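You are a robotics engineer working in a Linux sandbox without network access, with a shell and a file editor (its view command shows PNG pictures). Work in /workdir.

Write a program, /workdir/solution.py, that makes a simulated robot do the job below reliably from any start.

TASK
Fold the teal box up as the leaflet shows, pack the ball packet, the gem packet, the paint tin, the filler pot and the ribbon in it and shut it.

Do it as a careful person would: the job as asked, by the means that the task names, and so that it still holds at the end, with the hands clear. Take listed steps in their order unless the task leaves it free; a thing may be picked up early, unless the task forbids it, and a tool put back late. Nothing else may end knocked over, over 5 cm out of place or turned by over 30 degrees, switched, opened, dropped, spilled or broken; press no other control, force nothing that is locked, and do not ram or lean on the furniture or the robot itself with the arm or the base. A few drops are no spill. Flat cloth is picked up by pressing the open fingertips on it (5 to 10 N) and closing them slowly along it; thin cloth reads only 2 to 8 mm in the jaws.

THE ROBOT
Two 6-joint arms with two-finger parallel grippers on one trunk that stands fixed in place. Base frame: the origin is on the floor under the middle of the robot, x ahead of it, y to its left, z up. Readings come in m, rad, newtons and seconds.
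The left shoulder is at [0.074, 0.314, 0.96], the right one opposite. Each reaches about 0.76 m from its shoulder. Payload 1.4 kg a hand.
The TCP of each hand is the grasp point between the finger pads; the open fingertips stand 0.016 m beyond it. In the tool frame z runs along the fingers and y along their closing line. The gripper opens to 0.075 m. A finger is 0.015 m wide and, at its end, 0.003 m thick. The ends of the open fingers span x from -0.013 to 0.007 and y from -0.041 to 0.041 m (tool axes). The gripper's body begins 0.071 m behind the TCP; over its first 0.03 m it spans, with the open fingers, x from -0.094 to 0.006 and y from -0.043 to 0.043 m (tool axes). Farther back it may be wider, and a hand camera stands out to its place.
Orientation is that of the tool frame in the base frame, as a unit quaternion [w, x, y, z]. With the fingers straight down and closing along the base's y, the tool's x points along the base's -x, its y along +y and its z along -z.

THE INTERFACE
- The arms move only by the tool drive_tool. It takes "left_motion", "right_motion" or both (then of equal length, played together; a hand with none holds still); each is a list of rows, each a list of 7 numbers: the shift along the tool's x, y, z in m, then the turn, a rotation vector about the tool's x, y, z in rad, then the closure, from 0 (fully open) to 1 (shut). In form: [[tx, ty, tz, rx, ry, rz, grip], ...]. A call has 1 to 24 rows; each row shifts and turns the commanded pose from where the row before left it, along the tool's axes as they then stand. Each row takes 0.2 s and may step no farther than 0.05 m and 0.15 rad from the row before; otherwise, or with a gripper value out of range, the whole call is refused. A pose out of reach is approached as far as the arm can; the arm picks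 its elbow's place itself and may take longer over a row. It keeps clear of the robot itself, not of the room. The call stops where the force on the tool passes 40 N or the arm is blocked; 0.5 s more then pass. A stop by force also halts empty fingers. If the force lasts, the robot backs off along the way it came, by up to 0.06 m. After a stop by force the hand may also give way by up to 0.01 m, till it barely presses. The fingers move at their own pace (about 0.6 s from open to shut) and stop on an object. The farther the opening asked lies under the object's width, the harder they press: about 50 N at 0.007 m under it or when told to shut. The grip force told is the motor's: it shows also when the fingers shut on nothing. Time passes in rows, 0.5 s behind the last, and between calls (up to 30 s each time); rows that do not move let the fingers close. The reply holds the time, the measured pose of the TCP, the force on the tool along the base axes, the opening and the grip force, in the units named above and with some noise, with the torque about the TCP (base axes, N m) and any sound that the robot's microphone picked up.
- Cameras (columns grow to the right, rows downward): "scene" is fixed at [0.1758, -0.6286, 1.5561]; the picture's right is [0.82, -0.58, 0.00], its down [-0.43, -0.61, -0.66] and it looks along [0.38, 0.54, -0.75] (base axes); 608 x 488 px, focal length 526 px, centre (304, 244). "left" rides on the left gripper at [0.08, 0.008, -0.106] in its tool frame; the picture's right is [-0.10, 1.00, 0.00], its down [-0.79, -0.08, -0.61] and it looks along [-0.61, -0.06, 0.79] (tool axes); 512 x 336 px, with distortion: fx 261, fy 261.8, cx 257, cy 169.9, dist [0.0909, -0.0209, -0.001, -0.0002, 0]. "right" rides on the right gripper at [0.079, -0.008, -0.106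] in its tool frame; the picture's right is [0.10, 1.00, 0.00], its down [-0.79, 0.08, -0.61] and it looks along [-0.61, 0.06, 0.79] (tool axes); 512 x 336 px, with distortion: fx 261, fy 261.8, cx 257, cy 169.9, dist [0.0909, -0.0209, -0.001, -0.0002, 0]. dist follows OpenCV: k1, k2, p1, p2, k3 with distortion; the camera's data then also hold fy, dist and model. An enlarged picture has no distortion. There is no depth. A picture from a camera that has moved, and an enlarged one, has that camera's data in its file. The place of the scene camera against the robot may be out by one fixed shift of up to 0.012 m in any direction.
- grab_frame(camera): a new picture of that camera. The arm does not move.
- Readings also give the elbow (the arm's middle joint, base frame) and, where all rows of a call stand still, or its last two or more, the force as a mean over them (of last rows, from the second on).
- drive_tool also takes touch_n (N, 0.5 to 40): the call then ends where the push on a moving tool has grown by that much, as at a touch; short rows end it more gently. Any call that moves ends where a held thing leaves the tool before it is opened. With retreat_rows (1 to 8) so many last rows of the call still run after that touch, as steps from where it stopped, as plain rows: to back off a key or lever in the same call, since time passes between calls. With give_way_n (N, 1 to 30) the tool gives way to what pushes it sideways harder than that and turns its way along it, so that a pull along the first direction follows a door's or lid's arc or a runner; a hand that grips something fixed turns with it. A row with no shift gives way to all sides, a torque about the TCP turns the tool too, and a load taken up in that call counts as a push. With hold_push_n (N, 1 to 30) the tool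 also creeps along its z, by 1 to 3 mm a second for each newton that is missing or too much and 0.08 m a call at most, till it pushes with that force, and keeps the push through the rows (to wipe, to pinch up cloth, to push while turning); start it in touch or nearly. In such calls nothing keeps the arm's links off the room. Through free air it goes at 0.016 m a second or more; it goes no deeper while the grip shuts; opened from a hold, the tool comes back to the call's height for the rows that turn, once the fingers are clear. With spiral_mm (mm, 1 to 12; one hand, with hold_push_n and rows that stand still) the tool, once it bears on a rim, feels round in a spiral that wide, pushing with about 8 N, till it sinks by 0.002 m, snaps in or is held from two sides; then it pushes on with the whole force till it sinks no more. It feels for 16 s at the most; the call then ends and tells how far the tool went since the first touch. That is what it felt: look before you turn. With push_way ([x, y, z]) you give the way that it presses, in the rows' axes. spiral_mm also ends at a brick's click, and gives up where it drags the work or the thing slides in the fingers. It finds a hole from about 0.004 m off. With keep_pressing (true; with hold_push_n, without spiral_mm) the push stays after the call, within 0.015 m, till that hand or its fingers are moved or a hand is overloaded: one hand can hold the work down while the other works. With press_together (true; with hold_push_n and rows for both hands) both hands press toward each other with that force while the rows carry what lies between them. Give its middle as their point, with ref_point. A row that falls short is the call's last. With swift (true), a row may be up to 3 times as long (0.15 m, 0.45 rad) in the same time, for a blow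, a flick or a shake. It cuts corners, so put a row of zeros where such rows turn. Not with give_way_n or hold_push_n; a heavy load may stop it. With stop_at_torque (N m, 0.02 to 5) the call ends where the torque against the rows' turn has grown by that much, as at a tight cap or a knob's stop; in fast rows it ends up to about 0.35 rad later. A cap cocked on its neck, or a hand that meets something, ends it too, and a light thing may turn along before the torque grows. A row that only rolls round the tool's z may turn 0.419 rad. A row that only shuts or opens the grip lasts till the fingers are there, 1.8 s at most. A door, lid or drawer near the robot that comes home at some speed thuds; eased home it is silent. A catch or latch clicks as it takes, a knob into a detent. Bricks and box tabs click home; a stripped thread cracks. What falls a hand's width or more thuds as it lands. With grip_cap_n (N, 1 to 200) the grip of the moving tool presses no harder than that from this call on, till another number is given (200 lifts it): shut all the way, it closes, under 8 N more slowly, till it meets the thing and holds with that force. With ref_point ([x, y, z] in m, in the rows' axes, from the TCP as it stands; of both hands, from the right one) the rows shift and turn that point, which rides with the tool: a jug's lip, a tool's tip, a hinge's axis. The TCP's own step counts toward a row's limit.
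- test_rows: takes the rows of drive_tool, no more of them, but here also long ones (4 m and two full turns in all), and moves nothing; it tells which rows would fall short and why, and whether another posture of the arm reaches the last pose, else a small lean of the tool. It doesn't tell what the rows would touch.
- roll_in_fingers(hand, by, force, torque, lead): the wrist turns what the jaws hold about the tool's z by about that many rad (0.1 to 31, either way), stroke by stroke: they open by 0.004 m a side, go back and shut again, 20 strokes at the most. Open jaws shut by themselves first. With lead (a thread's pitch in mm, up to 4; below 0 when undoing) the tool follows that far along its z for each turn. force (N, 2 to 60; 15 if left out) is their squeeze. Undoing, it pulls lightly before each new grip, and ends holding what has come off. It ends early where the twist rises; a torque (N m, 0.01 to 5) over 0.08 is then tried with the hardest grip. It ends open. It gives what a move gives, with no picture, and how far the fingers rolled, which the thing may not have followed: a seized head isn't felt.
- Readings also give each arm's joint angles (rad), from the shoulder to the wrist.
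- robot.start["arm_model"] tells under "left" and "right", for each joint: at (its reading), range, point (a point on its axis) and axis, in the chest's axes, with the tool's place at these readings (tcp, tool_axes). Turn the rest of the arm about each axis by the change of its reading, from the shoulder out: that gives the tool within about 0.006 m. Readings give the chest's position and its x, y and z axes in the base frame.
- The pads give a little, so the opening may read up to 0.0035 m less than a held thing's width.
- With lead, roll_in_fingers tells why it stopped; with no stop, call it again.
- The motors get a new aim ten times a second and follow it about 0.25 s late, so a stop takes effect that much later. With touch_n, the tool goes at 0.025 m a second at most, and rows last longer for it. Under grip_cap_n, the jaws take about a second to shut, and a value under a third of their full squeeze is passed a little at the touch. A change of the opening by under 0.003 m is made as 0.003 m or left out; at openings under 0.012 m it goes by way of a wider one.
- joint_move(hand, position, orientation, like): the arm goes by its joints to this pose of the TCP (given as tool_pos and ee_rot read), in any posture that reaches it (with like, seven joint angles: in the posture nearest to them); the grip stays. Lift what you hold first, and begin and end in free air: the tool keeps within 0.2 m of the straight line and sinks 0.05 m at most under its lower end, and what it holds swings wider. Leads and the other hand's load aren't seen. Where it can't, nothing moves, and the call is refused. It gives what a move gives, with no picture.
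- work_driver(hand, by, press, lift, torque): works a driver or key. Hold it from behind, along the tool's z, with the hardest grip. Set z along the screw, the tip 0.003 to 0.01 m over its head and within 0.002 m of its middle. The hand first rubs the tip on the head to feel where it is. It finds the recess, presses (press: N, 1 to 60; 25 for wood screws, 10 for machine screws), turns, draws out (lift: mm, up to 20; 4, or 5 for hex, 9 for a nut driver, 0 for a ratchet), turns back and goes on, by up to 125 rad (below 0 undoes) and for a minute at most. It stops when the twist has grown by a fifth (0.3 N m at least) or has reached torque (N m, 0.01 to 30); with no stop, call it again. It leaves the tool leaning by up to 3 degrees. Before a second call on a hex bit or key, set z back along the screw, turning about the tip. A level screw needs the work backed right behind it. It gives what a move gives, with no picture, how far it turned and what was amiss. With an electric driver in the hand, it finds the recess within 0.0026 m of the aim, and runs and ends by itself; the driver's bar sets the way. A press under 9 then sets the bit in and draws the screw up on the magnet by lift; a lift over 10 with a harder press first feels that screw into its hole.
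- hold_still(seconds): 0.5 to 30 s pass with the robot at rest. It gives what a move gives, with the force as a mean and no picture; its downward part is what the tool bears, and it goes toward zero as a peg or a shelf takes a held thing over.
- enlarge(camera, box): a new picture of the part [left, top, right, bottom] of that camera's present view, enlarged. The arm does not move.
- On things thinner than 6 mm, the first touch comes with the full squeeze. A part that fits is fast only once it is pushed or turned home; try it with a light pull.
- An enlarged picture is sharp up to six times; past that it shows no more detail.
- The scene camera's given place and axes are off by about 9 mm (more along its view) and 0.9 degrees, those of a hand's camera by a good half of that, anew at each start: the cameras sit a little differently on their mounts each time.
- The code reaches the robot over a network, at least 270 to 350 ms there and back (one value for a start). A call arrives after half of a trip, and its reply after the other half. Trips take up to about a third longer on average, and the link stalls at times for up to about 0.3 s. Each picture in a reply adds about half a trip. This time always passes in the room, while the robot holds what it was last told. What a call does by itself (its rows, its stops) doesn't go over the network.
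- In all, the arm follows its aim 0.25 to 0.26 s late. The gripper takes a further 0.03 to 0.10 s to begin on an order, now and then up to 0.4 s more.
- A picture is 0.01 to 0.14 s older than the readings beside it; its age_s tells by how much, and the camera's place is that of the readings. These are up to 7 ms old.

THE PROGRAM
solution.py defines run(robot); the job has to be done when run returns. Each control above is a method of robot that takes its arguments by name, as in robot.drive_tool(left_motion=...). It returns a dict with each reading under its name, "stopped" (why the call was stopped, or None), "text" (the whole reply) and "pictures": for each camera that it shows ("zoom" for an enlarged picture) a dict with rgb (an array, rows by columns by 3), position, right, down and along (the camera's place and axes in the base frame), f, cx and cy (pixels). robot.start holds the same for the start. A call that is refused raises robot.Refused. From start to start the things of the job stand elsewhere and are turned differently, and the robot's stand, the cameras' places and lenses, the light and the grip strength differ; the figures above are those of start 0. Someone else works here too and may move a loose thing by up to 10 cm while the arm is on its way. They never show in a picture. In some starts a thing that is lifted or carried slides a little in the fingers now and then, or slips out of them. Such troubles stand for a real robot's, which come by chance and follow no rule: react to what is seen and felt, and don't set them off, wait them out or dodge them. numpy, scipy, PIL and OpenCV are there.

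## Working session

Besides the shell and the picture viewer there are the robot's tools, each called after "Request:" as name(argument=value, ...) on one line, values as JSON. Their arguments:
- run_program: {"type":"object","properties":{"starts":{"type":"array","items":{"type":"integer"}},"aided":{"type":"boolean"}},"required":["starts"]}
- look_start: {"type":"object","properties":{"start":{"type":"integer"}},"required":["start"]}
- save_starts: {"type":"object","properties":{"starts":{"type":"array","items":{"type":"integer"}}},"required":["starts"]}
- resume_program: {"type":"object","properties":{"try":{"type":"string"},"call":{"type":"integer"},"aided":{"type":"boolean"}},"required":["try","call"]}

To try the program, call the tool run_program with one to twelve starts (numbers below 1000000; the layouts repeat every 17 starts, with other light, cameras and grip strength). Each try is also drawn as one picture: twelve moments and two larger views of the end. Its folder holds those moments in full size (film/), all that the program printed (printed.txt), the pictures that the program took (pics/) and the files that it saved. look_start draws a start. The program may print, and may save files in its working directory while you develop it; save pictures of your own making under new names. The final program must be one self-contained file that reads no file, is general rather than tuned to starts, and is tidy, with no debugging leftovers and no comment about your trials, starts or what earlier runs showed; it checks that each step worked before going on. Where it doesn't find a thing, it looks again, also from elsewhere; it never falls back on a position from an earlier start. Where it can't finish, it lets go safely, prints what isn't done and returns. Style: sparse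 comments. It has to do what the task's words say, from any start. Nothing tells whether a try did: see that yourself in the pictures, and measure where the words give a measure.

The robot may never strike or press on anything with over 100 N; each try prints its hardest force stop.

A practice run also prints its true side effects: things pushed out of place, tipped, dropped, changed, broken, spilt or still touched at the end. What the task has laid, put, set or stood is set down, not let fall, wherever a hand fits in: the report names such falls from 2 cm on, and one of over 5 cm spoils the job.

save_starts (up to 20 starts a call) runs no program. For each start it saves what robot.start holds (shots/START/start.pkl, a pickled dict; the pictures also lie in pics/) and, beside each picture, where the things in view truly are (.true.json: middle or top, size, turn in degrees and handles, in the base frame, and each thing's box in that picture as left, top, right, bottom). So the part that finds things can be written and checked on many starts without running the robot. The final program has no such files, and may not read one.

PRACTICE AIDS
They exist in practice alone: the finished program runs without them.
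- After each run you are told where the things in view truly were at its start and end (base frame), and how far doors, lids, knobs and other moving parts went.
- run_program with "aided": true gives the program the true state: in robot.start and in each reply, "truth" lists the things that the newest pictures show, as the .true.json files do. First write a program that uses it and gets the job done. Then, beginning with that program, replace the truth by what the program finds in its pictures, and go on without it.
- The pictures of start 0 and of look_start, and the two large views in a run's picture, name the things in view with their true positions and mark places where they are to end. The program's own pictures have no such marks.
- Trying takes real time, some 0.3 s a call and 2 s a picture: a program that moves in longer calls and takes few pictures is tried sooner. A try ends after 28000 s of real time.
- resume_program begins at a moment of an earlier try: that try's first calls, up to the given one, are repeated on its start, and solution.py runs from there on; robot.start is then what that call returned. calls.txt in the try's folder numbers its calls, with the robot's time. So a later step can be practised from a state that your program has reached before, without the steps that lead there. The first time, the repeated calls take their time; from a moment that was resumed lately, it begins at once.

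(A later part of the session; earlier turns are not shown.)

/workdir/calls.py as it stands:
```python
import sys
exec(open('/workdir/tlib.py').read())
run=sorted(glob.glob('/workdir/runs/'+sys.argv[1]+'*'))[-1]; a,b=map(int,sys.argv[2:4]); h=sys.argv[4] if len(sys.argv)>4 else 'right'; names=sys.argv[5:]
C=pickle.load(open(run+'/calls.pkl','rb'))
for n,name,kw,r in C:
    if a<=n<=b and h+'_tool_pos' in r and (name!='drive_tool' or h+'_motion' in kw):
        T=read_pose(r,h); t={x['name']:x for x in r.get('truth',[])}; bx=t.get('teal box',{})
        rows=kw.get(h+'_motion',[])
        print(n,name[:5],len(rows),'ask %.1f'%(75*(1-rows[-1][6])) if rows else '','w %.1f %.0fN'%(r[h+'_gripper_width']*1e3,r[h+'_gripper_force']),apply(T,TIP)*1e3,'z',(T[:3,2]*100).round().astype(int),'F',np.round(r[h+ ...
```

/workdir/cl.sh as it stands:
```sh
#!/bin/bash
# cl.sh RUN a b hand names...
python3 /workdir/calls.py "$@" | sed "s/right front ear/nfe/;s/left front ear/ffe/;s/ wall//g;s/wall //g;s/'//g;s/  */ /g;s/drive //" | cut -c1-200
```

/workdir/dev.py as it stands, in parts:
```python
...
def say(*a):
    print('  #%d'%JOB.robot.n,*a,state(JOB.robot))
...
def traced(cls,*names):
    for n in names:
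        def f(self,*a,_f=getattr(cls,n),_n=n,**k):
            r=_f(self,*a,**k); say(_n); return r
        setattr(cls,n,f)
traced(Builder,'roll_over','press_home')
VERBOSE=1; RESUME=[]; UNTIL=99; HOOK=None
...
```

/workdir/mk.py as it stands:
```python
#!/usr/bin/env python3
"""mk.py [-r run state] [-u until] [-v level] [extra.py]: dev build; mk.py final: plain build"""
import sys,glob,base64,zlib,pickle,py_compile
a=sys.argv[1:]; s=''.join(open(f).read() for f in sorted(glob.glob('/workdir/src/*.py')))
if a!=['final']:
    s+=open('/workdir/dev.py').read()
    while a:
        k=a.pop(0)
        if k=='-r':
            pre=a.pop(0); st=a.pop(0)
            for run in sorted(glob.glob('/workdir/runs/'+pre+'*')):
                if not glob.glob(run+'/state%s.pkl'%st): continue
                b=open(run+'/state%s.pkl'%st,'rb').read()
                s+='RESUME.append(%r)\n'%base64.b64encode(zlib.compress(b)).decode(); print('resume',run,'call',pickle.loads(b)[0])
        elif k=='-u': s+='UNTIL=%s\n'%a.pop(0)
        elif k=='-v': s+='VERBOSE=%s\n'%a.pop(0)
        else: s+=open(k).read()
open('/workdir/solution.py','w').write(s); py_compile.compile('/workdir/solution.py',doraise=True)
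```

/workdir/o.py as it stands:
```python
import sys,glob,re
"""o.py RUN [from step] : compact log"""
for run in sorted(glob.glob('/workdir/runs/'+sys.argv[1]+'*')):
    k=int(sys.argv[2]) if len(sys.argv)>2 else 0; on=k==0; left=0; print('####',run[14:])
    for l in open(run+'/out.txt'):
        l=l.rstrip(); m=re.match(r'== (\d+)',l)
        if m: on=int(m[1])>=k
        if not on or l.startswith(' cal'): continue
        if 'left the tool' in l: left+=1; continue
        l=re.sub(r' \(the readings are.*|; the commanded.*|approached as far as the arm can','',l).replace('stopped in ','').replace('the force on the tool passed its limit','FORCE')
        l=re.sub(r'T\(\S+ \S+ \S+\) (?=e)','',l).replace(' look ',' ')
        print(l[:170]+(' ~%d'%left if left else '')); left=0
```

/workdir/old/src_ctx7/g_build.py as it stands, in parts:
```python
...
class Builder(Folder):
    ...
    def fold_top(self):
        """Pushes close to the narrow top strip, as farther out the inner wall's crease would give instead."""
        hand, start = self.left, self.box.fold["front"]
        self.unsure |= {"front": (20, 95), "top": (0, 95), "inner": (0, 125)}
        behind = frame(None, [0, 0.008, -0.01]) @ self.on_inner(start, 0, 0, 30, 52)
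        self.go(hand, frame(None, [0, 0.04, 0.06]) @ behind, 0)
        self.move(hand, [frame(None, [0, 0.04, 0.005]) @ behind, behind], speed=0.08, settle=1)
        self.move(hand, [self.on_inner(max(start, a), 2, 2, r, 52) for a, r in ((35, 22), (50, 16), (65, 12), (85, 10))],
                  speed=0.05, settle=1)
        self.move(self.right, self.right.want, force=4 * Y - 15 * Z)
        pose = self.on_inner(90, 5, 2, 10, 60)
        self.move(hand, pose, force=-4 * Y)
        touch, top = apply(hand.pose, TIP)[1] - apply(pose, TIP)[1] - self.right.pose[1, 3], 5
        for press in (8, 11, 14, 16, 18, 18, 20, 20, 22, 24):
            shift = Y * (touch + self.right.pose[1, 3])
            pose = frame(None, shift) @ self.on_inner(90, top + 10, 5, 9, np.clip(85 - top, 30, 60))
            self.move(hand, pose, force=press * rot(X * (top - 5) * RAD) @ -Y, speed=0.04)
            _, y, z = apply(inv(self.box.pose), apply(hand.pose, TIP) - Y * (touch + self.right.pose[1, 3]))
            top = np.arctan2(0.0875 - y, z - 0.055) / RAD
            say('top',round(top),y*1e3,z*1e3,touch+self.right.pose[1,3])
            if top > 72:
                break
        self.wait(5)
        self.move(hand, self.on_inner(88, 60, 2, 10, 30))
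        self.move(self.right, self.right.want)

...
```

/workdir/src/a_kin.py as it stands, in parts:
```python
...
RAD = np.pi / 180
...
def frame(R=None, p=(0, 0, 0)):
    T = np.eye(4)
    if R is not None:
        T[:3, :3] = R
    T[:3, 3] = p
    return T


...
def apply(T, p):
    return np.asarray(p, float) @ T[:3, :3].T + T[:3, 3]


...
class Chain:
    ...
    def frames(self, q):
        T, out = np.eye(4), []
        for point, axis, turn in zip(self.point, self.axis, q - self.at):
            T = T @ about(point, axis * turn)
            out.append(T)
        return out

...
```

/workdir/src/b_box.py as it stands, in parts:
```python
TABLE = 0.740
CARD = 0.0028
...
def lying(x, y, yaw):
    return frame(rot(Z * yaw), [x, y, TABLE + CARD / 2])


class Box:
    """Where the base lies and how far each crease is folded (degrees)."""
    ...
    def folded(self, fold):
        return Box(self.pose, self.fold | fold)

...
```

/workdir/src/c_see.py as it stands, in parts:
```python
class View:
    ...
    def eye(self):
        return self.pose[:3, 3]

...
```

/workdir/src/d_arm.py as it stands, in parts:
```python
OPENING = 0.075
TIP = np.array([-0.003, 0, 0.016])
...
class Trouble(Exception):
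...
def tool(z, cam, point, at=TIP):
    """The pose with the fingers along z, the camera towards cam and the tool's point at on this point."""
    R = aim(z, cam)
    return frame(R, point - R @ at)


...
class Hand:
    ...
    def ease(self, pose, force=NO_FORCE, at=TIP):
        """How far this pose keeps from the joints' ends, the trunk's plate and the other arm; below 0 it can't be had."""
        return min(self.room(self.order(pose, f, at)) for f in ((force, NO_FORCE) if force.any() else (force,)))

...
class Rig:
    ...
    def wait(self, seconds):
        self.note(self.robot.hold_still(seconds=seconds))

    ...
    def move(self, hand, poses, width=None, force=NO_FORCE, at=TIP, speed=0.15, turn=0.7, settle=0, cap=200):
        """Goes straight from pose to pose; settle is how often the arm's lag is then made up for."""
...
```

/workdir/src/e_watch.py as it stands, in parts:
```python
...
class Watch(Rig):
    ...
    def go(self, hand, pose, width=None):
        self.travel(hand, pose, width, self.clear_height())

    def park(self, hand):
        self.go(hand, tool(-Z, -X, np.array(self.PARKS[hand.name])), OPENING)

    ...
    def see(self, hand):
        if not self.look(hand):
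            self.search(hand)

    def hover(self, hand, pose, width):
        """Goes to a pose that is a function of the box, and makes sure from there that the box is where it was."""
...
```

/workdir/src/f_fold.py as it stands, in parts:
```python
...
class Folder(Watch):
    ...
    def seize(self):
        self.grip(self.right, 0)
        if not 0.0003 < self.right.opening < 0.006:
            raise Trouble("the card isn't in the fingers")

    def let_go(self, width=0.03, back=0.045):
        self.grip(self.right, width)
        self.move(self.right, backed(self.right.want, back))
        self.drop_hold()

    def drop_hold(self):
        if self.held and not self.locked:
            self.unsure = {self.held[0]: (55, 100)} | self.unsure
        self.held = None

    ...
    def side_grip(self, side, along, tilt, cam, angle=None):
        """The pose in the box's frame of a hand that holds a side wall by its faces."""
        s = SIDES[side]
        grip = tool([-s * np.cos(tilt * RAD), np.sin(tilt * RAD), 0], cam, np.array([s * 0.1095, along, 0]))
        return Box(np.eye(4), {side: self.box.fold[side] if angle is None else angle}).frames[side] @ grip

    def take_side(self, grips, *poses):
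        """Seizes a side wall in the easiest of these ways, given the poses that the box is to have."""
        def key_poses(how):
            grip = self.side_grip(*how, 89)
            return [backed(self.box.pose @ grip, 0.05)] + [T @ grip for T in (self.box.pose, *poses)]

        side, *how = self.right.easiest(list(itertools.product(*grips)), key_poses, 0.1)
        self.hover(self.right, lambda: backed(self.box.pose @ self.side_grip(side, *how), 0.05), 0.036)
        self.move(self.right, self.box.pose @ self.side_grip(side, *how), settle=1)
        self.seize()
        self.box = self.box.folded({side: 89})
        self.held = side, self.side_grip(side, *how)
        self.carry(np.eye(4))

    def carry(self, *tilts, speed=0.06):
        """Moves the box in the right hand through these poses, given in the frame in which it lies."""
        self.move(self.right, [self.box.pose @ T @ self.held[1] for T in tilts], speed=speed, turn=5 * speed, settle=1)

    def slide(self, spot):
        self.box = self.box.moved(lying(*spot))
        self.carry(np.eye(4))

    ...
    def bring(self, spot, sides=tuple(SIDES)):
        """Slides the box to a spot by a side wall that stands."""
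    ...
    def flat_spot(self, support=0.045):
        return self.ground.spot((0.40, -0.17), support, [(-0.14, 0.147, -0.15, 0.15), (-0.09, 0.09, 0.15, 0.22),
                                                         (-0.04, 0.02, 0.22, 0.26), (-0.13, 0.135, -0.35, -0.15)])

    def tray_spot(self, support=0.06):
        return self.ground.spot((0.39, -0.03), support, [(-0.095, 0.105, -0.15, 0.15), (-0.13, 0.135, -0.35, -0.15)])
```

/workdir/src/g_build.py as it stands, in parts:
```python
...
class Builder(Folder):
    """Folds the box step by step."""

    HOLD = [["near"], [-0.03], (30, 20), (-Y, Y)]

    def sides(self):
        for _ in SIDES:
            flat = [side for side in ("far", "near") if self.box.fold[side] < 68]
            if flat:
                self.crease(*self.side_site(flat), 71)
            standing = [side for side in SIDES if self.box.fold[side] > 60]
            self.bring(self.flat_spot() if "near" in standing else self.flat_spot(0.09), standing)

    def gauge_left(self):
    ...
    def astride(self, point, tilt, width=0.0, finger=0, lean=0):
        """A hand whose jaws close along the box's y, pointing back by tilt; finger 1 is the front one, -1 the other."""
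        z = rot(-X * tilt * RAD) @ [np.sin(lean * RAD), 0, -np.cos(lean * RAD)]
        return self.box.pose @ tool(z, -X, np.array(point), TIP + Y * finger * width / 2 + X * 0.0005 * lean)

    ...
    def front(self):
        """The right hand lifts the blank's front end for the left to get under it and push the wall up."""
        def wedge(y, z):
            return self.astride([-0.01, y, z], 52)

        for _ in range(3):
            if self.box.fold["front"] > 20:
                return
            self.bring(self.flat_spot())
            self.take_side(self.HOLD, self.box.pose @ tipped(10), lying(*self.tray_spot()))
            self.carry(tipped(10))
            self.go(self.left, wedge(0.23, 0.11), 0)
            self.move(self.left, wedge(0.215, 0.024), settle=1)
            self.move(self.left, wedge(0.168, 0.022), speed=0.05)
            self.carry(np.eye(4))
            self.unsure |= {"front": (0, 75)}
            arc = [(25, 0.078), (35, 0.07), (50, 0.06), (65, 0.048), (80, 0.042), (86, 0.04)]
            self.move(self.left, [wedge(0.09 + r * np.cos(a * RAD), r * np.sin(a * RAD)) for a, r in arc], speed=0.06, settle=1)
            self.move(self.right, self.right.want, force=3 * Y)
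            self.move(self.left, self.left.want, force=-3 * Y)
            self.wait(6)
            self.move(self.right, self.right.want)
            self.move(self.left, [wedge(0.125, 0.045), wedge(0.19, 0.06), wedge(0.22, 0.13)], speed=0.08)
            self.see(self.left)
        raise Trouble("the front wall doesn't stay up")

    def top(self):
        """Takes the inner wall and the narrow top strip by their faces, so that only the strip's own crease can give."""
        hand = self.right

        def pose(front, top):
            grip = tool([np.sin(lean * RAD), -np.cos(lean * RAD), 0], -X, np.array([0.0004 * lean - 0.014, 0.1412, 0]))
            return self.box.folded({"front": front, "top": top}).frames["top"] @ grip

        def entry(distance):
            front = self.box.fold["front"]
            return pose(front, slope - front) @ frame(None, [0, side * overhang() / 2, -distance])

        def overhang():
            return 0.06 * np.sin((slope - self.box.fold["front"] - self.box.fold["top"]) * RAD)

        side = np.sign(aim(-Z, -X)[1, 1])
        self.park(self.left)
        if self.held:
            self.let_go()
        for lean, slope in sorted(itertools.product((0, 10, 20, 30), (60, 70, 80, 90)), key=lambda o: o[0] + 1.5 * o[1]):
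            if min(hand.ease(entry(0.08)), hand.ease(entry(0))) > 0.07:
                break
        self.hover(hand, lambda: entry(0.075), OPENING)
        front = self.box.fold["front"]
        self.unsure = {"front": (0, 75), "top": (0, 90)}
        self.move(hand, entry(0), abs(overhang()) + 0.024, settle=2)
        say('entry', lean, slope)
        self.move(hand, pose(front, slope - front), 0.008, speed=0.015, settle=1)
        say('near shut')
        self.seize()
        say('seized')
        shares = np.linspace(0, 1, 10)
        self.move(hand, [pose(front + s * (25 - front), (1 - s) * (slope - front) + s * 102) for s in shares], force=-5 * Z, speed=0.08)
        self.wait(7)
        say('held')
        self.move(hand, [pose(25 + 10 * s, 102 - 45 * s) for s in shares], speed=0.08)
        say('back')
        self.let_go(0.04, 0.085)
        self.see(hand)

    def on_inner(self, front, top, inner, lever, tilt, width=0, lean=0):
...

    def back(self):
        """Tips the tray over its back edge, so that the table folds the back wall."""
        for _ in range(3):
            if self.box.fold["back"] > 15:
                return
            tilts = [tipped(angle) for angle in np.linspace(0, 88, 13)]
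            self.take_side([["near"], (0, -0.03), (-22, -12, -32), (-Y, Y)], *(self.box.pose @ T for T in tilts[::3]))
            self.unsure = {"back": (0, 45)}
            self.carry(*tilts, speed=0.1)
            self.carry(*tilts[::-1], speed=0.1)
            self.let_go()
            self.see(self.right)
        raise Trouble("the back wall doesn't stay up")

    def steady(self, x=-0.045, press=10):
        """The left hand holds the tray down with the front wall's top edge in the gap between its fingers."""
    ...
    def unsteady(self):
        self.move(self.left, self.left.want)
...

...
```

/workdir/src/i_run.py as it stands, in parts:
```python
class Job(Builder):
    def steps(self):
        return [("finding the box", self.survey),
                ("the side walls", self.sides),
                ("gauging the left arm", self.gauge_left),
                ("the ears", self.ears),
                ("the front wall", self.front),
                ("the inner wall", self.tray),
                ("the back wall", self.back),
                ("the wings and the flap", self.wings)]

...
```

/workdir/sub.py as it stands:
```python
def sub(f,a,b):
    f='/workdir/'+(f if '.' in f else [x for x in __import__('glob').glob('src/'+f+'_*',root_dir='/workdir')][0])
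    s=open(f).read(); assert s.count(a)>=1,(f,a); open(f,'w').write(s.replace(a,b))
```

Request:
resume_program(try="058_start12", call=286, aided=true)

```text
start 12: the program ran to its end; ended at 812 s after 81 calls; force stops 0; side effects: kit box right side is still touched; picture: runs/067_start12/film.png
truly, at the start (base frame, m): teal box middle [0.503, -0.131, 0.741], turned 169.0 degrees; ball packet middle [0.491, 0.269, 0.758], turned 65.0 degrees; teal box inside top [0.503, -0.133, 0.743], turned 169.0 degrees; gem packet middle [0.58, 0.272, 0.757], turned 65.0 degrees; paint tin middle [0.623, 0.165, 0.758], turned 65.0 degrees; filler pot middle [0.656, 0.237, 0.758], turned 65.0 degrees; ribbon middle [0.547, 0.199, 0.757], turned 65.0 degrees; teal box right front ear middle [0.417, -0.001, 0.741], turned to -0.0 degrees (shut 90.0, open 0.0); teal box right side middle [0.397, -0.111, 0.741], turned to -0.0 degrees (shut 90.0, open 0.0); teal box right back ear middle [0.376, -0.222, 0.741], turned to 0.0 degrees (shut 90.0, open 0.0); teal box front wall middle [0.524, -0.02, 0.741], turned to -0.0 degrees (shut 90.0, open 0.0); teal box wall top middle [0.529, 0.01, 0.741], turned to -0.0 degrees (shut 90.0, open 0.0); teal box inner wall middle [0.535, 0.039, 0.741], turned to -0.0 degrees (shut 90.0, open 0.0); teal box back wall middle [0.482, -0.243, 0.741], turned to -0.0 degrees (shut 90.0, open 0.0); teal box right lid wing middle [0.366, -0.334, 0.741], turned to 0.0 degrees (shut 90.0, open 0.0); teal box left front ear middle [0.63, -0.04, 0.741], turned to -0.0 degrees (shut 90.0, open 0.0)
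truly, at the end (base frame, m): teal box middle [0.418, -0.015, 0.748], turned -180.0 degrees; ball packet middle [0.491, 0.269, 0.758], turned 65.0 degrees; teal box inside top [0.418, -0.017, 0.75], turned -180.0 degrees; gem packet middle [0.58, 0.272, 0.757], turned 65.0 degrees; paint tin middle [0.623, 0.165, 0.758], turned 65.0 degrees; filler pot middle [0.656, 0.237, 0.758], turned 65.0 degrees; ribbon middle [0.547, 0.199, 0.757], turned 65.0 degrees; teal box right side middle [0.335, -0.017, 0.773], turned to 88.8 degrees (shut 90.0, open 0.0); teal box right back ear middle [0.365, -0.101, 0.771], turned to 87.7 degrees (shut 90.0, open 0.0); teal box wall top middle [0.416, 0.066, 0.805], turned to 79.8 degrees (shut 90.0, open 0.0); teal box inner wall middle [0.417, 0.063, 0.779], turned to 99.3 degrees (shut 90.0, open 0.0); teal box front wall middle [0.416, 0.07, 0.778], turned to 89.6 degrees (shut 90.0, open 0.0); teal box right front ear middle [0.364, 0.067, 0.777], turned to 89.6 degrees (shut 90.0, open 0.0); teal box left front ear middle [0.469, 0.067, 0.779], turned to 89.6 degrees (shut 90.0, open 0.0); teal box back wall middle [0.419, -0.129, 0.744], turned to 0.8 degrees (shut 90.0, open 0.0); teal box left side middle [0.499, -0.016, 0.776], turned to 88.8 degrees (shut 90.0, open 0.0)
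truly, parts that move: teal box right front ear turns from 90 (shut) to 0 (open) degrees: -0 at the start, -0 to 91.4 on the way, 89.6 at the end; teal box right side turns from 90 (shut) to 0 (open) degrees: -0 at the start, -0 to 91.6 on the way, 88.8 at the end; teal box right back ear turns from 90 (shut) to 0 (open) degrees: 0 at the start, 0 to 87.8 on the way, 87.7 at the end; teal box front wall turns from 90 (shut) to 0 (open) degrees: -0 at the start, -0 to 90.5 on the way, 89.6 at the end; teal box wall top turns from 90 (shut) to 0 (open) degrees: -0 at the start, -0 to 96.6 on the way, 79.8 at the end; teal box inner wall turns from 90 (shut) to 0 (open) degrees: -0 at the start, -0 to 110.7 on the way, 99.3 at the end; teal box back wall turns from 90 (shut) to 0 (open) degrees: -0 at the start, -0.9 to 0.9 on the way, 0.8 at the end; teal box right lid wing turns from 90 (shut) to 0 (open) degrees: 0 at the start, 0 to 0.1 on the way, 0.1 at the end
```

```bash
cd /workdir && python3 o.py 067; ./cl.sh 067 335 365 left "front wall" "wall top" "inner wall" "left front ear"
```

```text
#### 067_start12
== 5 the inner wall #286 t=637
  #293 arc T(0.411 -0.168 0 tilt1) front 63 near 90 nfe 88 nbe 88 ffe 82 fbe 87
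  #296 pushed T(0.411 -0.168 -1 tilt2) front 83 near 92 nfe 89 nbe 88 far 78 ffe 88
 #299 l n162 0.91 e(0 -7 -0.8 z0.3) front 47/46 far 81/78
 #307 r n147 0.90 UNSHOWN e(-2 -3 -0.4 z1.4) near 82/81 nfe 84/81
 #310 r n317 0.85 e(-3 -6 -0.9 z-0.5) near 81/81
  #316 entry 30 60 T(0.411 -0.167 0) front 45 near 81 nfe 81 nbe 88 far 78 ffe 81 fbe 87
  #318 near shut T(0.410 -0.167 0) front 47 top 4 near 81 nfe 80 nbe 88 far 78 ffe 81 fbe 87
  #319 seized T(0.412 -0.166 0) front 50 top 9 near 81 nfe 80 nbe 88 far 78 ffe 81 fbe 87
  #321 held T(0.412 -0.166 0) front 29 top 96 near 81 nfe 88 nbe 88 far 78 ffe 81 fbe 87
  #322 back T(0.414 -0.165 0 tilt1) front 35 top 57 near 81 nfe 80 nbe 88 far 78 ffe 81 fbe 87
 #325 r n154 0.91 e(-4 -6 -0.4 z-0.6) front 36/36 top 57/56
  #360 dragged 10 22 T(0.412 -0.025 0) front 90 top 75 inner 105 near 89 nfe 90 nbe 88 far 88 ffe 90 ~4
  #362 dragged 15 28 T(0.413 -0.023 1) front 90 top 79 inner 101 near 88 nfe 90 nbe 88 far 89 ffe 90
  ! #363 heard: click, click
  #364 dragged 20 34 T(0.413 -0.023 1) front 90 top 80 inner 100 near 89 nfe 90 nbe 88 far 89 ffe 90
  #367 roll_over T(0.418 -0.015 0 tilt2) front 90 top 80 inner 99 near 89 nfe 90 nbe 88 far 89 ffe 90
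  #367 press_home T(0.418 -0.015 0 tilt2) front 90 top 80 inner 99 near 89 nfe 90 nbe 88 far 89 ffe 90
== end #367 t=812 T(0.418 -0.015 0 tilt2) front 90 top 80 inner 99 near 89 nfe 90 nbe 88 far 89 ffe 90
335 21 ask 40.0 w 39.7 0N [397.7 167. 855.6] z [ 4 -65 -76] F [1 0 1] [0.408, -0.023, 0.742] 1 {inner: 0.9, top: 56.0, front: 36.3, ffe: 80.7}
336 2 ask 40.0 w 39.7 0N [397.6 136. 807.9] z [ 4 -66 -75] F [-2 1 1] [0.408, -0.023, 0.742] 1 {inner: 0.9, top: 56.0, front: 36.3, ffe: 80.7}
337 1 ask 40.0 w 39.7 0N [394.9 133.7 804.7] z [ 3 -66 -75] F [-1 0 0] [0.408, -0.023, 0.742] 1 {inner: 0.9, top: 56.0, front: 36.3, ffe: 80.7}
338 7 ask 50.0 w 49.7 0N [394. 88.7 812.2] z [ 1 -58 -81] F [-3 0 0] [0.408, -0.023, 0.742] 1 {inner: 1.0, top: 59.2, front: 59.8, ffe: 80.9}
339 6 ask 56.0 w 55.6 0N [395.3 47.3 808. ] z [ 2 -44 -90] F [-4 4 1] [0.408, -0.023, 0.742] 1 {inner: 2.5, top: 67.8, front: 82.9, ffe: 98.5}
340 3 ask 56.0 w 55.6 0N [395.5 35.6 798.2] z [ 2 -40 -92] F [0 2 4] [0.408, -0.023, 0.742] 1 {inner: 5.2, top: 72.1, front: 90.5, ffe: 112.5}
341 2 ask 56.0 w 55.6 0N [395.7 35. 782.8] z [ 2 -33 -94] F [4 1 4] [0.408, -0.023, 0.742] 1 {top: 87.6, inner: 10.0, front: 90.5, ffe: 111.6}
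342 2 ask 50.0 w 50.8 7N [394.8 34.6 781. ] z [ 1 -30 -95] F [-1 3 12] [0.408, -0.023, 0.742] {inner: 13.7, top: 86.3, front: 90.0, ffe: 110.5}
343 1 ask 44.0 w 44.8 5N [394.9 36.3 779. ] z [ 1 -23 -97] F [-1 4 14] [0.408, -0.023, 0.742] {top: 69.0, inner: 41.0, front: 90.5, ffe: 108.4}
344 1 ask 40.0 w 39.7 1N [386.4 42.2 743.4] z [ -1 -9 -100] F [-4 1 1] [0.406, -0.022, 0.742] {inner: 51.3, front: 89.5, top: 93.0, ffe: 90.7}
345 3 ask 34.0 w 34.3 9N [386.2 42.7 742.6] z [ -2 -3 -100] F [-3 3 3] [0.406, -0.022, 0.742] {inner: 57.1, front: 88.6, top: 93.9, ffe: 89.5}
346 1 ask 34.0 w 34.3 9N [388.9 43.7 743.1] z [ -1 -3 -100] F [-7 4 2] [0.407, -0.022, 0.743] 1 {inner: 57.1, front: 88.6, top: 93.9, ffe: 89.5}
347 3 ask 34.0 w 34.0 8N [394.4 45.3 750.9] z [ 1 -1 -100] F [ 2 0 -4] [0.413, -0.02, 0.748] 3 {inner: 57.1, front: 88.6, top: 94.1, ffe: 89.5}
348 1 ask 34.0 w 33.8 6N [395.7 46.7 752.5] z [ 2 0 -100] F [ 0 1 -1] [0.415, -0.018, 0.751] 4 {inner: 57.3, front: 88.6, top: 94.4, ffe: 89.5}
349 1 ask 34.0 w 33.8 6N [395.9 47.6 755.8] z [ 2 0 -100] F [ 5 -2 -7] [0.416, -0.017, 0.752] 4 {inner: 57.3, front: 88.6, top: 94.4, ffe: 89.5}
350 2 ask 26.0 w 25.9 2N [399. 52.8 760. ] z [ 3 1 -100] F [ 0 1 -1] [0.419, -0.016, 0.753] 4 {inner: 82.9, front: 88.5, top: 78.4, ffe: 89.5}
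351 1 ask 26.0 w 26.2 2N [399.1 51.3 761.4] z [ 3 0 -100] F [ 1 1 -3] [0.419, -0.016, 0.754] 5 {inner: 82.5, front: 88.5, top: 78.7, ffe: 89.5}
352 2 ask 20.0 w 20.3 6N [399.8 53.7 761.3] z [ 4 1 -100] F [4 0 0] [0.419, -0.017, 0.754] 5 {inner: 88.2, front: 88.9, top: 79.6, ffe: 89.5}
353 2 ask 14.0 w 13.5 8N [400.8 57.3 761.6] z [ 4 1 -100] F [-1 1 -1] [0.419, -0.017, 0.754] 5 {front: 89.5, inner: 104.1, top: 70.5, ffe: 89.6}
354 1 ask 14.0 w 13.5 8N [399.9 56.7 762.1] z [ 4 1 -100] F [-1 2 -2] [0.419, -0.017, 0.754] 5 {front: 89.5, inner: 104.3, top: 70.4, ffe: 89.6}
355 2 ask 9.0 w 8.4 60N [400.3 60.1 761.5] z [ 5 1 -100] F [0 0 0] [0.419, -0.017, 0.754] 5 {front: 90.0, inner: 110.7, top: 69.4, ffe: 89.6}
356 1 ask 9.0 w 8.4 60N [399.9 58.6 762.3] z [ 5 0 -100] F [ 2 -2 -2] [0.419, -0.017, 0.754] 5 {front: 90.0, inner: 110.7, top: 69.4, ffe: 89.6}
357 2 ask 5.0 w 8.6 26N [400.4 59.7 762.2] z [ 5 0 -100] F [2 0 0] [0.419, -0.017, 0.754] 5 {front: 90.0, inner: 110.7, top: 69.4, ffe: 89.6}
358 hold_ 0 w 8.6 26N [400.4 59.8 762.3] z [ 5 0 -100] F [ 2 -1 0] [0.419, -0.017, 0.754] 5 {front: 90.0, inner: 110.7, top: 69.4, ffe: 89.6}
359 1 ask 0.0 w 8.9 13N [399.7 59.5 761.7] z [ 4 0 -100] F [-1 0 0] [0.419, -0.017, 0.754] 5 {front: 90.0, inner: 110.7, top: 69.3, ffe: 89.6}
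360 7 ask 0.0 w 9.2 11N [394.3 54.6 743.5] z [ 2 -1 -100] F [-1 0 11] [0.412, -0.025, 0.741] {front: 90.0, inner: 105.3, top: 74.9, ffe: 89.6}
361 5 ask 0.0 w 9.2 11N [396.7 57.4 751.1] z [ 3 0 -100] F [ 4 -1 1] [0.415, -0.02, 0.744] 1 {front: 89.8, inner: 104.7, top: 75.5, ffe: 89.6}
362 9 ask 0.0 w 9.2 12N [394.5 56.5 740.7] z [ 3 0 -100] F [-1 -2 18] [0.413, -0.023, 0.741] {front: 89.9, inner: 100.9, top: 79.4, ffe: 89.6}
363 7 ask 0.0 w 8.9 17N [395.9 58.2 749.5] z [ 3 0 -100] F [0 1 0] [0.415, -0.019, 0.744] 1 {front: 89.7, inner: 100.4, top: 80.0, ffe: 89.6}
364 10 ask 0.0 w 8.9 17N [394.3 56.8 740.1] z [ 3 0 -100] F [ 2 -2 19] [0.413, -0.023, 0.741] {front: 89.8, inner: 100.4, top: 80.0, ffe: 89.6}
365 9 ask 0.0 w 9.2 13N [398.1 61. 754.5] z [ 3 0 -100] F [-1 1 0] [0.418, -0.015, 0.748] 2 {front: 89.7, inner: 100.4, top: 80.0, ffe: 89.6}
```

```bash
cd /workdir && python3 - <<'E'
exec(open('sub.py').read())
s=open('src/g_build.py').read()
a=s.index('    def top(self)'); b=s.index('    def back(self)')
s=s[:a]+'''    def top(self):
        """Takes the inner wall and the narrow top strip by their faces, so that only the strip's own crease can give."""
        hand = self.right

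        def pose(front, top):
            grip = tool([np.sin(lean * RAD), -np.cos(lean * RAD), 0], -X, np.array([0.0004 * lean - 0.014, 0.1412, 0]))
            return self.box.folded({"front": front, "top": top}).frames["top"] @ grip

        def overhang():
            return 0.06 * np.sin((slope - self.box.fold["front"] - self.box.fold["top"]) * RAD)

        def entry(distance):
            return pose(self.box.fold["front"], slope - self.box.fold["front"]) @ frame(None, [0, overhang() / 2, -distance])

        self.park(self.left)
        if self.held:
            self.let_go()
        for _ in range(3):
            if self.box.fold["top"] > 42:
                return
            self.bring(self.flat_spot())
            least = max(60, self.box.fold["front"] + self.box.fold["top"])
            for lean, slope in sorted(itertools.product((0, 10, 20, 30), least + np.arange(0, 40, 10)),
                                      key=lambda way: way[0] + 1.5 * way[1]):
                if min(hand.ease(entry(0.075)), hand.ease(entry(0))) > 0.07:
                    break
            self.hover(hand, lambda: entry(0.075), OPENING)
            start = np.array([self.box.fold["front"], slope - self.box.fold["front"]])
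            self.unsure = {"front": (10, 75), "top": (0, 90)}
            self.move(hand, entry(0), min(OPENING, abs(overhang()) + 0.024), settle=2)
            self.move(hand, pose(*start), 0.008, speed=0.015, settle=1)
            self.seize()
            self.move(hand, [pose(*angles) for angles in np.linspace(start, (25, 105), 10)], force=-5 * Z, speed=0.08)
            self.wait(7)
            self.move(hand, [pose(*angles) for angles in np.linspace((25, 105), (35, 58), 10)], speed=0.08)
            self.let_go(0.04, 0.085)
            self.see(hand)
        raise Trouble("the wall's top doesn't stay bent")

    def roll_over(self):
        """The left hand folds the inner wall down, clamps it to the front wall and drags its tabs into their slots."""
        hand = self.left

        def push(front, top, inner, lever, tilt, width):
            panel = Box(np.eye(4), {"front": front, "top": top, "inner": inner}).frames["inner"]
            return self.astride(apply(panel, [-0.01, 0.1465 + lever / 1000, -CARD / 2]), tilt, width / 1000, -1, lean)

        def clamp(height, width, tilt=0):
            return self.astride([-0.01, 0.088, height], tilt, width, 1, lean)

        for lean in (0, 8, 14, 20):
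            if min(hand.ease(clamp(0.09, OPENING)), hand.ease(clamp(0.02, 0.01), -30 * Z)) > 0.07:
                break
        now = [self.box.fold[name] for name in ("front", "top", "inner")]
        width = np.interp(sum(now), (100, 160), (40, 62))
        start = frame(None, -0.015 * self.box.frames["inner"][:3, 2]) @ push(*now, 38, 72 - 0.8 * width, width)
        self.go(hand, frame(None, [0, 0.02, 0.05]) @ start, width / 1000)
        self.move(hand, start, settle=1)
        self.unsure = {"front": (20, 95), "inner": (0, 125)}
        for *way, press in ((60, 58, 0, 42, 35, 50, 0), (86, 62, 2, 44, 25, 56, 0), (89, 75, 5, 46, 22, 56, 1),
                            (89, 88, 10, 46, 18, 56, 3), (89, 88, 25, 45, 15, 50, 7), (89, 88, 40, 44, 10, 44, 7)):
            if sum(way[:3]) > sum(now):
                self.move(hand, push(*way), way[-1] / 1000, -press * Z, speed=0.04)
        # the front ears stand in the way till the inner wall has wedged them back
        for press in (7, 14, 21, 28):
            if apply(hand.pose, TIP)[2] > TABLE + 0.027:
                self.move(hand, clamp(0.02, 0.038, 4), 0.038, -press * Z, speed=0.03)
                say('down', press, apply(hand.pose, TIP)[2])
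        self.move(hand, clamp(0.02, 0.04), 0.04, speed=0.03, settle=2)
        for width in (0.033, 0.026, 0.02, 0.014, 0.009, 0.005):
            self.move(hand, [clamp(0.02, width)] * 2, width, speed=0.03)
        self.wait(3)
        for squeeze, press in ((14, 28), (18, 36)):
            if not self.locked:
                self.move(hand, [clamp(0.02, 0.008)] * 3, 0, -press * Z, cap=squeeze)
                say('dragged', squeeze, press)
        self.move(hand, clamp(0.02, 0.008), 0, -10 * Z, cap=10)
        self.move(hand, clamp(0.02, 0.008), 0.04, -10 * Z)
        self.move(hand, [clamp(0.02, 0.055), clamp(0.1, 0.055)], OPENING)

    def tray(self):
        for _ in range(3):
            if not self.locked:
                self.take_side(self.HOLD, lying(*self.tray_spot()))
                self.slide(self.tray_spot())
                if self.box.fold["inner"] < 85:
                    self.roll_over()
                else:
                    self.steady(0, 30)
                    self.unsteady()
            if self.locked:
                self.box, self.unsure = self.box.folded(self.TRAY), {}
            self.park(self.left)
            if self.held:
                self.carry(np.eye(4))
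                self.let_go()
            self.see(self.right)
            if self.locked:
                return
        raise Trouble("the tabs don't click")

'''+s[b:]
s=s.replace('''(30, 20), (-Y, Y)]
''','''(30, 20), (-Y, Y)]
    TRAY = {"front": 89.5, "top": 80, "inner": 99, "far": 89, "near": 89, "far front ear": 89.5, "near front ear": 89.5}
''',1)
s=s.replace('''if self.box.fold["front"] > 20:''','''if self.box.fold["front"] > 35:''').replace('force=-3 * Y)','force=-4 * Y)').replace('force=3 * Y)','force=4 * Y)')
open('src/g_build.py','w').write(s)
sub('f','''            self.unsure = {self.held[0]: (55, 100)} | self.unsure
''','''            self.box = self.box.folded(self.held[2])
''')
sub('f','''        self.box = self.box.folded({side: 89})
        self.held = side, self.side_grip(side, *how)
''','''        self.held = self.side_grip(side, *how, 89), {side: self.box.fold[side]}
        self.box = self.box.folded({side: 89})
''')
sub('f','self.held[1] for T','self.held[0] for T'); sub('f','folded(self.held[2])','folded(self.held[1])')
sub('i','''                ("the inner wall", self.tray),''','''                ("the wall's top", self.top),
                ("the inner wall", self.tray),''')
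sub('dev.py',"traced(Builder,'roll_over','press_home')","traced(Builder,'roll_over')")
E
./mk.py -u 9
```

```text
(no output)
```

Request:
run_program(starts=[3,5,7,12], aided=true)

```text
start 3: the program ran to its end; ended at 1672 s after 793 calls; force stops 0; side effects: none; picture: runs/068_start3/film.png
truly, at the start (base frame, m): teal box middle [0.424, -0.391, 0.741], turned 161.0 degrees; ball packet middle [0.439, 0.04, 0.758], turned 152.0 degrees; teal box inside top [0.424, -0.393, 0.743], turned 161.0 degrees; gem packet middle [0.441, 0.13, 0.757], turned 152.0 degrees; paint tin middle [0.551, 0.165, 0.758], turned 152.0 degrees; filler pot middle [0.48, 0.203, 0.758], turned 152.0 degrees; ribbon middle [0.512, 0.092, 0.757], turned 152.0 degrees; teal box right front ear middle [0.359, -0.25, 0.741], turned to -0.0 degrees (shut 90.0, open 0.0); teal box right side middle [0.322, -0.356, 0.741], turned to -0.0 degrees (shut 90.0, open 0.0); teal box wall top middle [0.471, -0.256, 0.741], turned to -0.0 degrees (shut 90.0, open 0.0); teal box front wall middle [0.461, -0.284, 0.741], turned to -0.0 degrees (shut 90.0, open 0.0); teal box inner wall middle [0.48, -0.228, 0.741], turned to -0.0 degrees (shut 90.0, open 0.0); teal box right back ear middle [0.285, -0.462, 0.741], turned to 0.0 degrees (shut 90.0, open 0.0); teal box left front ear middle [0.563, -0.32, 0.741], turned to -0.0 degrees (shut 90.0, open 0.0); teal box back wall middle [0.387, -0.498, 0.741], turned to -0.0 degrees (shut 90.0, open 0.0); teal box left side middle [0.526, -0.426, 0.741], turned to -0.0 degrees (shut 90.0, open 0.0)
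truly, at the end (base frame, m): teal box middle [0.355, -0.18, 0.741], turned -176.0 degrees; ball packet middle [0.443, 0.04, 0.758], turned 153.0 degrees; teal box inside top [0.355, -0.182, 0.743], turned -176.0 degrees; ribbon middle [0.515, 0.093, 0.757], turned 153.0 degrees; teal box wall top middle [0.349, -0.097, 0.795], turned to 81.1 degrees (shut 90.0, open 0.0); teal box front wall middle [0.349, -0.093, 0.768], turned to 89.5 degrees (shut 90.0, open 0.0); teal box right front ear middle [0.297, -0.1, 0.768], turned to 89.6 degrees (shut 90.0, open 0.0); teal box inner wall middle [0.349, -0.101, 0.769], turned to 98.0 degrees (shut 90.0, open 0.0); teal box left front ear middle [0.402, -0.093, 0.769], turned to 89.6 degrees (shut 90.0, open 0.0); teal box right side middle [0.274, -0.186, 0.768], turned to 89.9 degrees (shut 90.0, open 0.0); teal box left side middle [0.437, -0.174, 0.768], turned to 88.8 degrees (shut 90.0, open 0.0); teal box right lid wing middle [0.294, -0.408, 0.773], turned to 90.6 degrees (shut 90.0, open 0.0); teal box lid flap middle [0.376, -0.49, 0.778], turned to 62.5 degrees (shut 90.0, open 0.0); teal box right back ear middle [0.309, -0.268, 0.768], turned to 86.6 degrees (shut 90.0, open 0.0); supplies board middle [0.474, 0.101, 0.758], turned 153.0 degrees; teal box left back ear middle [0.413, -0.261, 0.769], turned to 86.5 degrees (shut 90.0, open 0.0)
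truly, parts that move: teal box right front ear turns from 90 (shut) to 0 (open) degrees: -0 at the start, -0.2 to 133.8 on the way, 89.6 at the end; teal box right side turns from 90 (shut) to 0 (open) degrees: -0 at the start, -0 to 126.5 on the way, 89.9 at the end; teal box wall top turns from 90 (shut) to 0 (open) degrees: -0 at the start, -0.1 to 94.7 on the way, 81.1 at the end; teal box front wall turns from 90 (shut) to 0 (open) degrees: -0 at the start, -3.2 to 90.8 on the way, 89.5 at the end; teal box inner wall turns from 90 (shut) to 0 (open) degrees: -0 at the start, -0.1 to 100.8 on the way, 98 at the end; teal box right back ear turns from 90 (shut) to 0 (open) degrees: 0 at the start, 0 to 148.3 on the way, 86.6 at the end; teal box left front ear turns from 90 (shut) to 0 (open) degrees: -0 at the start, -1.6 to 136.7 on the way, 89.6 at the end; teal box back wall turns from 90 (shut) to 0 (open) degrees: -0 at the start, -2.2 to 78.5 on the way, 5.3 at the end

start 5: the program ran to its end; ended at 2503 s after 1180 calls; force stops 2, the hardest at 40 N; side effects: none; picture: runs/068_start5/film.png
truly, at the start (base frame, m): teal box middle [0.358, -0.183, 0.741], turned 176.0 degrees; ball packet middle [0.39, 0.312, 0.758], turned 5.0 degrees; teal box inside top [0.358, -0.185, 0.743], turned 176.0 degrees; gem packet middle [0.437, 0.236, 0.757], turned 5.0 degrees; paint tin middle [0.365, 0.146, 0.758], turned 5.0 degrees; filler pot middle [0.444, 0.153, 0.758], turned 5.0 degrees; ribbon middle [0.357, 0.229, 0.757], turned 5.0 degrees; supplies board middle [0.396, 0.244, 0.758], turned 5.0 degrees; teal box right front ear middle [0.258, -0.064, 0.741], turned to -0.0 degrees (shut 90.0, open 0.0); teal box right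 side middle [0.25, -0.176, 0.741], turned to -0.0 degrees (shut 90.0, open 0.0); teal box front wall middle [0.365, -0.07, 0.741], turned to -0.0 degrees (shut 90.0, open 0.0); teal box wall top middle [0.367, -0.04, 0.741], turned to -0.0 degrees (shut 90.0, open 0.0); teal box inner wall middle [0.369, -0.011, 0.741], turned to -0.0 degrees (shut 90.0, open 0.0); teal box left front ear middle [0.473, -0.077, 0.741], turned to -0.0 degrees (shut 90.0, open 0.0); teal box right back ear middle [0.243, -0.288, 0.741], turned to 0.0 degrees (shut 90.0, open 0.0); teal box left side middle [0.466, -0.19, 0.741], turned to -0.0 degrees (shut 90.0, open 0.0)
truly, at the end (base frame, m): teal box middle [0.374, -0.047, 0.741], turned 179.0 degrees; teal box inside top [0.374, -0.049, 0.743], turned 179.0 degrees; gem packet middle [0.437, 0.236, 0.757], turned 5.0 degrees; paint tin middle [0.365, 0.146, 0.758], turned 5.0 degrees; filler pot middle [0.444, 0.153, 0.758], turned 5.0 degrees; ribbon middle [0.357, 0.229, 0.757], turned 5.0 degrees; teal box right front ear middle [0.323, 0.037, 0.768], turned to 89.6 degrees (shut 90.0, open 0.0); teal box wall top middle [0.375, 0.036, 0.795], turned to 81.7 degrees (shut 90.0, open 0.0); teal box front wall middle [0.375, 0.04, 0.768], turned to 89.5 degrees (shut 90.0, open 0.0); teal box inner wall middle [0.375, 0.033, 0.769], turned to 97.4 degrees (shut 90.0, open 0.0); teal box left front ear middle [0.427, 0.036, 0.769], turned to 89.6 degrees (shut 90.0, open 0.0); teal box right side middle [0.293, -0.046, 0.768], turned to 90.6 degrees (shut 90.0, open 0.0); teal box left side middle [0.456, -0.048, 0.768], turned to 88.8 degrees (shut 90.0, open 0.0); supplies board middle [0.396, 0.244, 0.758], turned 5.0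 degrees; teal box right back ear middle [0.321, -0.131, 0.768], turned to 86.9 degrees (shut 90.0, open 0.0); teal box left back ear middle [0.426, -0.133, 0.769], turned to 86.7 degrees (shut 90.0, open 0.0)
truly, parts that move: teal box right front ear turns from 90 (shut) to 0 (open) degrees: -0 at the start, -4.2 to 137.3 on the way, 89.6 at the end; teal box right side turns from 90 (shut) to 0 (open) degrees: -0 at the start, -0 to 136.6 on the way, 90.6 at the end; teal box front wall turns from 90 (shut) to 0 (open) degrees: -0 at the start, -2.4 to 90.6 on the way, 89.5 at the end; teal box wall top turns from 90 (shut) to 0 (open) degrees: -0 at the start, -0.1 to 97.3 on the way, 81.7 at the end; teal box inner wall turns from 90 (shut) to 0 (open) degrees: -0 at the start, -0 to 101.5 on the way, 97.4 at the end; teal box left front ear turns from 90 (shut) to 0 (open) degrees: -0 at the start, -0.7 to 136.4 on the way, 89.6 at the end; teal box right back ear turns from 90 (shut) to 0 (open) degrees: 0 at the start, -4.2 to 147.9 on the way, 86.9 at the end; teal box left side turns from 90 (shut) to 0 (open) degrees: -0 at the start, -0 to 131.9 on the way, 88.8 at the end

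start 7: the program ran to its end; ended at 1744 s after 837 calls; force stops 0; side effects: none; picture: runs/068_start7/film.png
truly, at the start (base frame, m): teal box middle [0.4, -0.177, 0.741], turned 173.0 degrees; ball packet middle [0.422, 0.274, 0.758], turned 70.0 degrees; teal box inside top [0.4, -0.179, 0.743], turned 173.0 degrees; gem packet middle [0.511, 0.283, 0.757], turned 70.0 degrees; paint tin middle [0.561, 0.179, 0.758], turned 70.0 degrees; filler pot middle [0.589, 0.254, 0.758], turned 70.0 degrees; ribbon middle [0.483, 0.208, 0.757], turned 70.0 degrees; teal box right front ear middle [0.306, -0.053, 0.741], turned to -0.0 degrees (shut 90.0, open 0.0); teal box right side middle [0.292, -0.165, 0.741], turned to -0.0 degrees (shut 90.0, open 0.0); teal box front wall middle [0.413, -0.065, 0.741], turned to -0.0 degrees (shut 90.0, open 0.0); teal box wall top middle [0.417, -0.035, 0.741], turned to -0.0 degrees (shut 90.0, open 0.0); teal box inner wall middle [0.42, -0.006, 0.741], turned to -0.0 degrees (shut 90.0, open 0.0); supplies board middle [0.486, 0.25, 0.758], turned 70.0 degrees; teal box right back ear middle [0.279, -0.276, 0.741], turned to 0.0 degrees (shut 90.0, open 0.0); teal box back wall middle [0.386, -0.29, 0.741], turned to -0.0 degrees (shut 90.0, open 0.0); teal box left front ear middle [0.52, -0.078, 0.741], turned to -0.0 degrees (shut 90.0, open 0.0)
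truly, at the end (base frame, m): teal box middle [0.386, -0.02, 0.741], turned -179.0 degrees; teal box inside top [0.386, -0.021, 0.743], turned -179.0 degrees; gem packet middle [0.511, 0.283, 0.757], turned 70.0 degrees; paint tin middle [0.561, 0.179, 0.758], turned 70.0 degrees; filler pot middle [0.589, 0.254, 0.758], turned 70.0 degrees; ribbon middle [0.483, 0.208, 0.757], turned 70.0 degrees; teal box right front ear middle [0.332, 0.063, 0.768], turned to 89.6 degrees (shut 90.0, open 0.0); teal box wall top middle [0.385, 0.064, 0.795], turned to 81.3 degrees (shut 90.0, open 0.0); teal box front wall middle [0.385, 0.067, 0.768], turned to 89.5 degrees (shut 90.0, open 0.0); teal box inner wall middle [0.385, 0.06, 0.769], turned to 97.9 degrees (shut 90.0, open 0.0); teal box left front ear middle [0.437, 0.064, 0.769], turned to 89.6 degrees (shut 90.0, open 0.0); teal box right side middle [0.304, -0.021, 0.768], turned to 89.4 degrees (shut 90.0, open 0.0); teal box left side middle [0.468, -0.019, 0.768], turned to 88.8 degrees (shut 90.0, open 0.0); teal box right back ear middle [0.334, -0.105, 0.768], turned to 86.5 degrees (shut 90.0, open 0.0); supplies board middle [0.486, 0.25, 0.758], turned 70.0 degrees; teal box left back ear middle [0.439, -0.104, 0.769], turned to 86.2 degrees (shut 90.0, open 0.0)
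truly, parts that move: teal box right front ear turns from 90 (shut) to 0 (open) degrees: -0 at the start, -1 to 136.9 on the way, 89.6 at the end; teal box right side turns from 90 (shut) to 0 (open) degrees: -0 at the start, -0 to 131.9 on the way, 89.4 at the end; teal box front wall turns from 90 (shut) to 0 (open) degrees: -0 at the start, -2.8 to 90.7 on the way, 89.5 at the end; teal box wall top turns from 90 (shut) to 0 (open) degrees: -0 at the start, -0.1 to 92 on the way, 81.3 at the end; teal box inner wall turns from 90 (shut) to 0 (open) degrees: -0 at the start, -0.8 to 105.6 on the way, 97.9 at the end; teal box right back ear turns from 90 (shut) to 0 (open) degrees: 0 at the start, 0 to 147.8 on the way, 86.5 at the end; teal box back wall turns from 90 (shut) to 0 (open) degrees: -0 at the start, -0.7 to 85.7 on the way, 2 at the end; teal box left front ear turns from 90 (shut) to 0 (open) degrees: -0 at the start, -1.4 to 136.1 on the way, 89.6 at the end

start 12: the program ran to its end; ended at 2640 s after 1264 calls; force stops 0; side effects: none; picture: runs/068_start12/film.png
truly, at the start (base frame, m): teal box middle [0.503, -0.131, 0.741], turned 169.0 degrees; ball packet middle [0.491, 0.269, 0.758], turned 65.0 degrees; teal box inside top [0.503, -0.133, 0.743], turned 169.0 degrees; gem packet middle [0.58, 0.272, 0.757], turned 65.0 degrees; paint tin middle [0.623, 0.165, 0.758], turned 65.0 degrees; filler pot middle [0.656, 0.237, 0.758], turned 65.0 degrees; ribbon middle [0.547, 0.199, 0.757], turned 65.0 degrees; teal box right front ear middle [0.417, -0.001, 0.741], turned to -0.0 degrees (shut 90.0, open 0.0); teal box right side middle [0.397, -0.111, 0.741], turned to -0.0 degrees (shut 90.0, open 0.0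); teal box right back ear middle [0.376, -0.222, 0.741], turned to 0.0 degrees (shut 90.0, open 0.0); teal box front wall middle [0.524, -0.02, 0.741], turned to -0.0 degrees (shut 90.0, open 0.0); teal box wall top middle [0.529, 0.01, 0.741], turned to -0.0 degrees (shut 90.0, open 0.0); teal box inner wall middle [0.535, 0.039, 0.741], turned to -0.0 degrees (shut 90.0, open 0.0); teal box back wall middle [0.482, -0.243, 0.741], turned to -0.0 degrees (shut 90.0, open 0.0); teal box right lid wing middle [0.366, -0.334, 0.741], turned to 0.0 degrees (shut 90.0, open 0.0); teal box left front ear middle [0.63, -0.04, 0.741], turned to -0.0 degrees (shut 90.0, open 0.0)
truly, at the end (base frame, m): teal box middle [0.424, -0.03, 0.741], turned -180.0 degrees; ball packet middle [0.491, 0.269, 0.758], turned 65.0 degrees; teal box inside top [0.424, -0.032, 0.743], turned -180.0 degrees; gem packet middle [0.58, 0.272, 0.757], turned 65.0 degrees; paint tin middle [0.623, 0.165, 0.758], turned 65.0 degrees; filler pot middle [0.656, 0.237, 0.758], turned 65.0 degrees; ribbon middle [0.547, 0.199, 0.757], turned 65.0 degrees; teal box right front ear middle [0.372, 0.053, 0.768], turned to 89.6 degrees (shut 90.0, open 0.0); teal box wall top middle [0.424, 0.053, 0.795], turned to 81.0 degrees (shut 90.0, open 0.0); teal box front wall middle [0.424, 0.056, 0.768], turned to 89.5 degrees (shut 90.0, open 0.0); teal box inner wall middle [0.424, 0.049, 0.769], turned to 98.1 degrees (shut 90.0, open 0.0); teal box left front ear middle [0.477, 0.053, 0.769], turned to 89.6 degrees (shut 90.0, open 0.0); teal box right side middle [0.343, -0.031, 0.768], turned to 89.5 degrees (shut 90.0, open 0.0); teal box left side middle [0.506, -0.03, 0.768], turned to 88.8 degrees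 (shut 90.0, open 0.0); teal box right back ear middle [0.372, -0.116, 0.768], turned to 86.7 degrees (shut 90.0, open 0.0); teal box left back ear middle [0.477, -0.115, 0.769], turned to 86.2 degrees (shut 90.0, open 0.0)
truly, parts that move: teal box right front ear turns from 90 (shut) to 0 (open) degrees: -0 at the start, -3.3 to 136.8 on the way, 89.6 at the end; teal box right side turns from 90 (shut) to 0 (open) degrees: -0 at the start, -0 to 136.2 on the way, 89.5 at the end; teal box right back ear turns from 90 (shut) to 0 (open) degrees: 0 at the start, -3.3 to 148.6 on the way, 86.7 at the end; teal box front wall turns from 90 (shut) to 0 (open) degrees: -0 at the start, -3 to 90.5 on the way, 89.5 at the end; teal box wall top turns from 90 (shut) to 0 (open) degrees: -0 at the start, -0.1 to 92.8 on the way, 81 at the end; teal box inner wall turns from 90 (shut) to 0 (open) degrees: -0 at the start, -0 to 107.6 on the way, 98.1 at the end; teal box back wall turns from 90 (shut) to 0 (open) degrees: -0 at the start, -0.7 to 85.2 on the way, 4 at the end; teal box right lid wing turns from 90 (shut) to 0 (open) degrees: 0 at the start, 0 to 152.1 on the way, 90.1 at the end
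```

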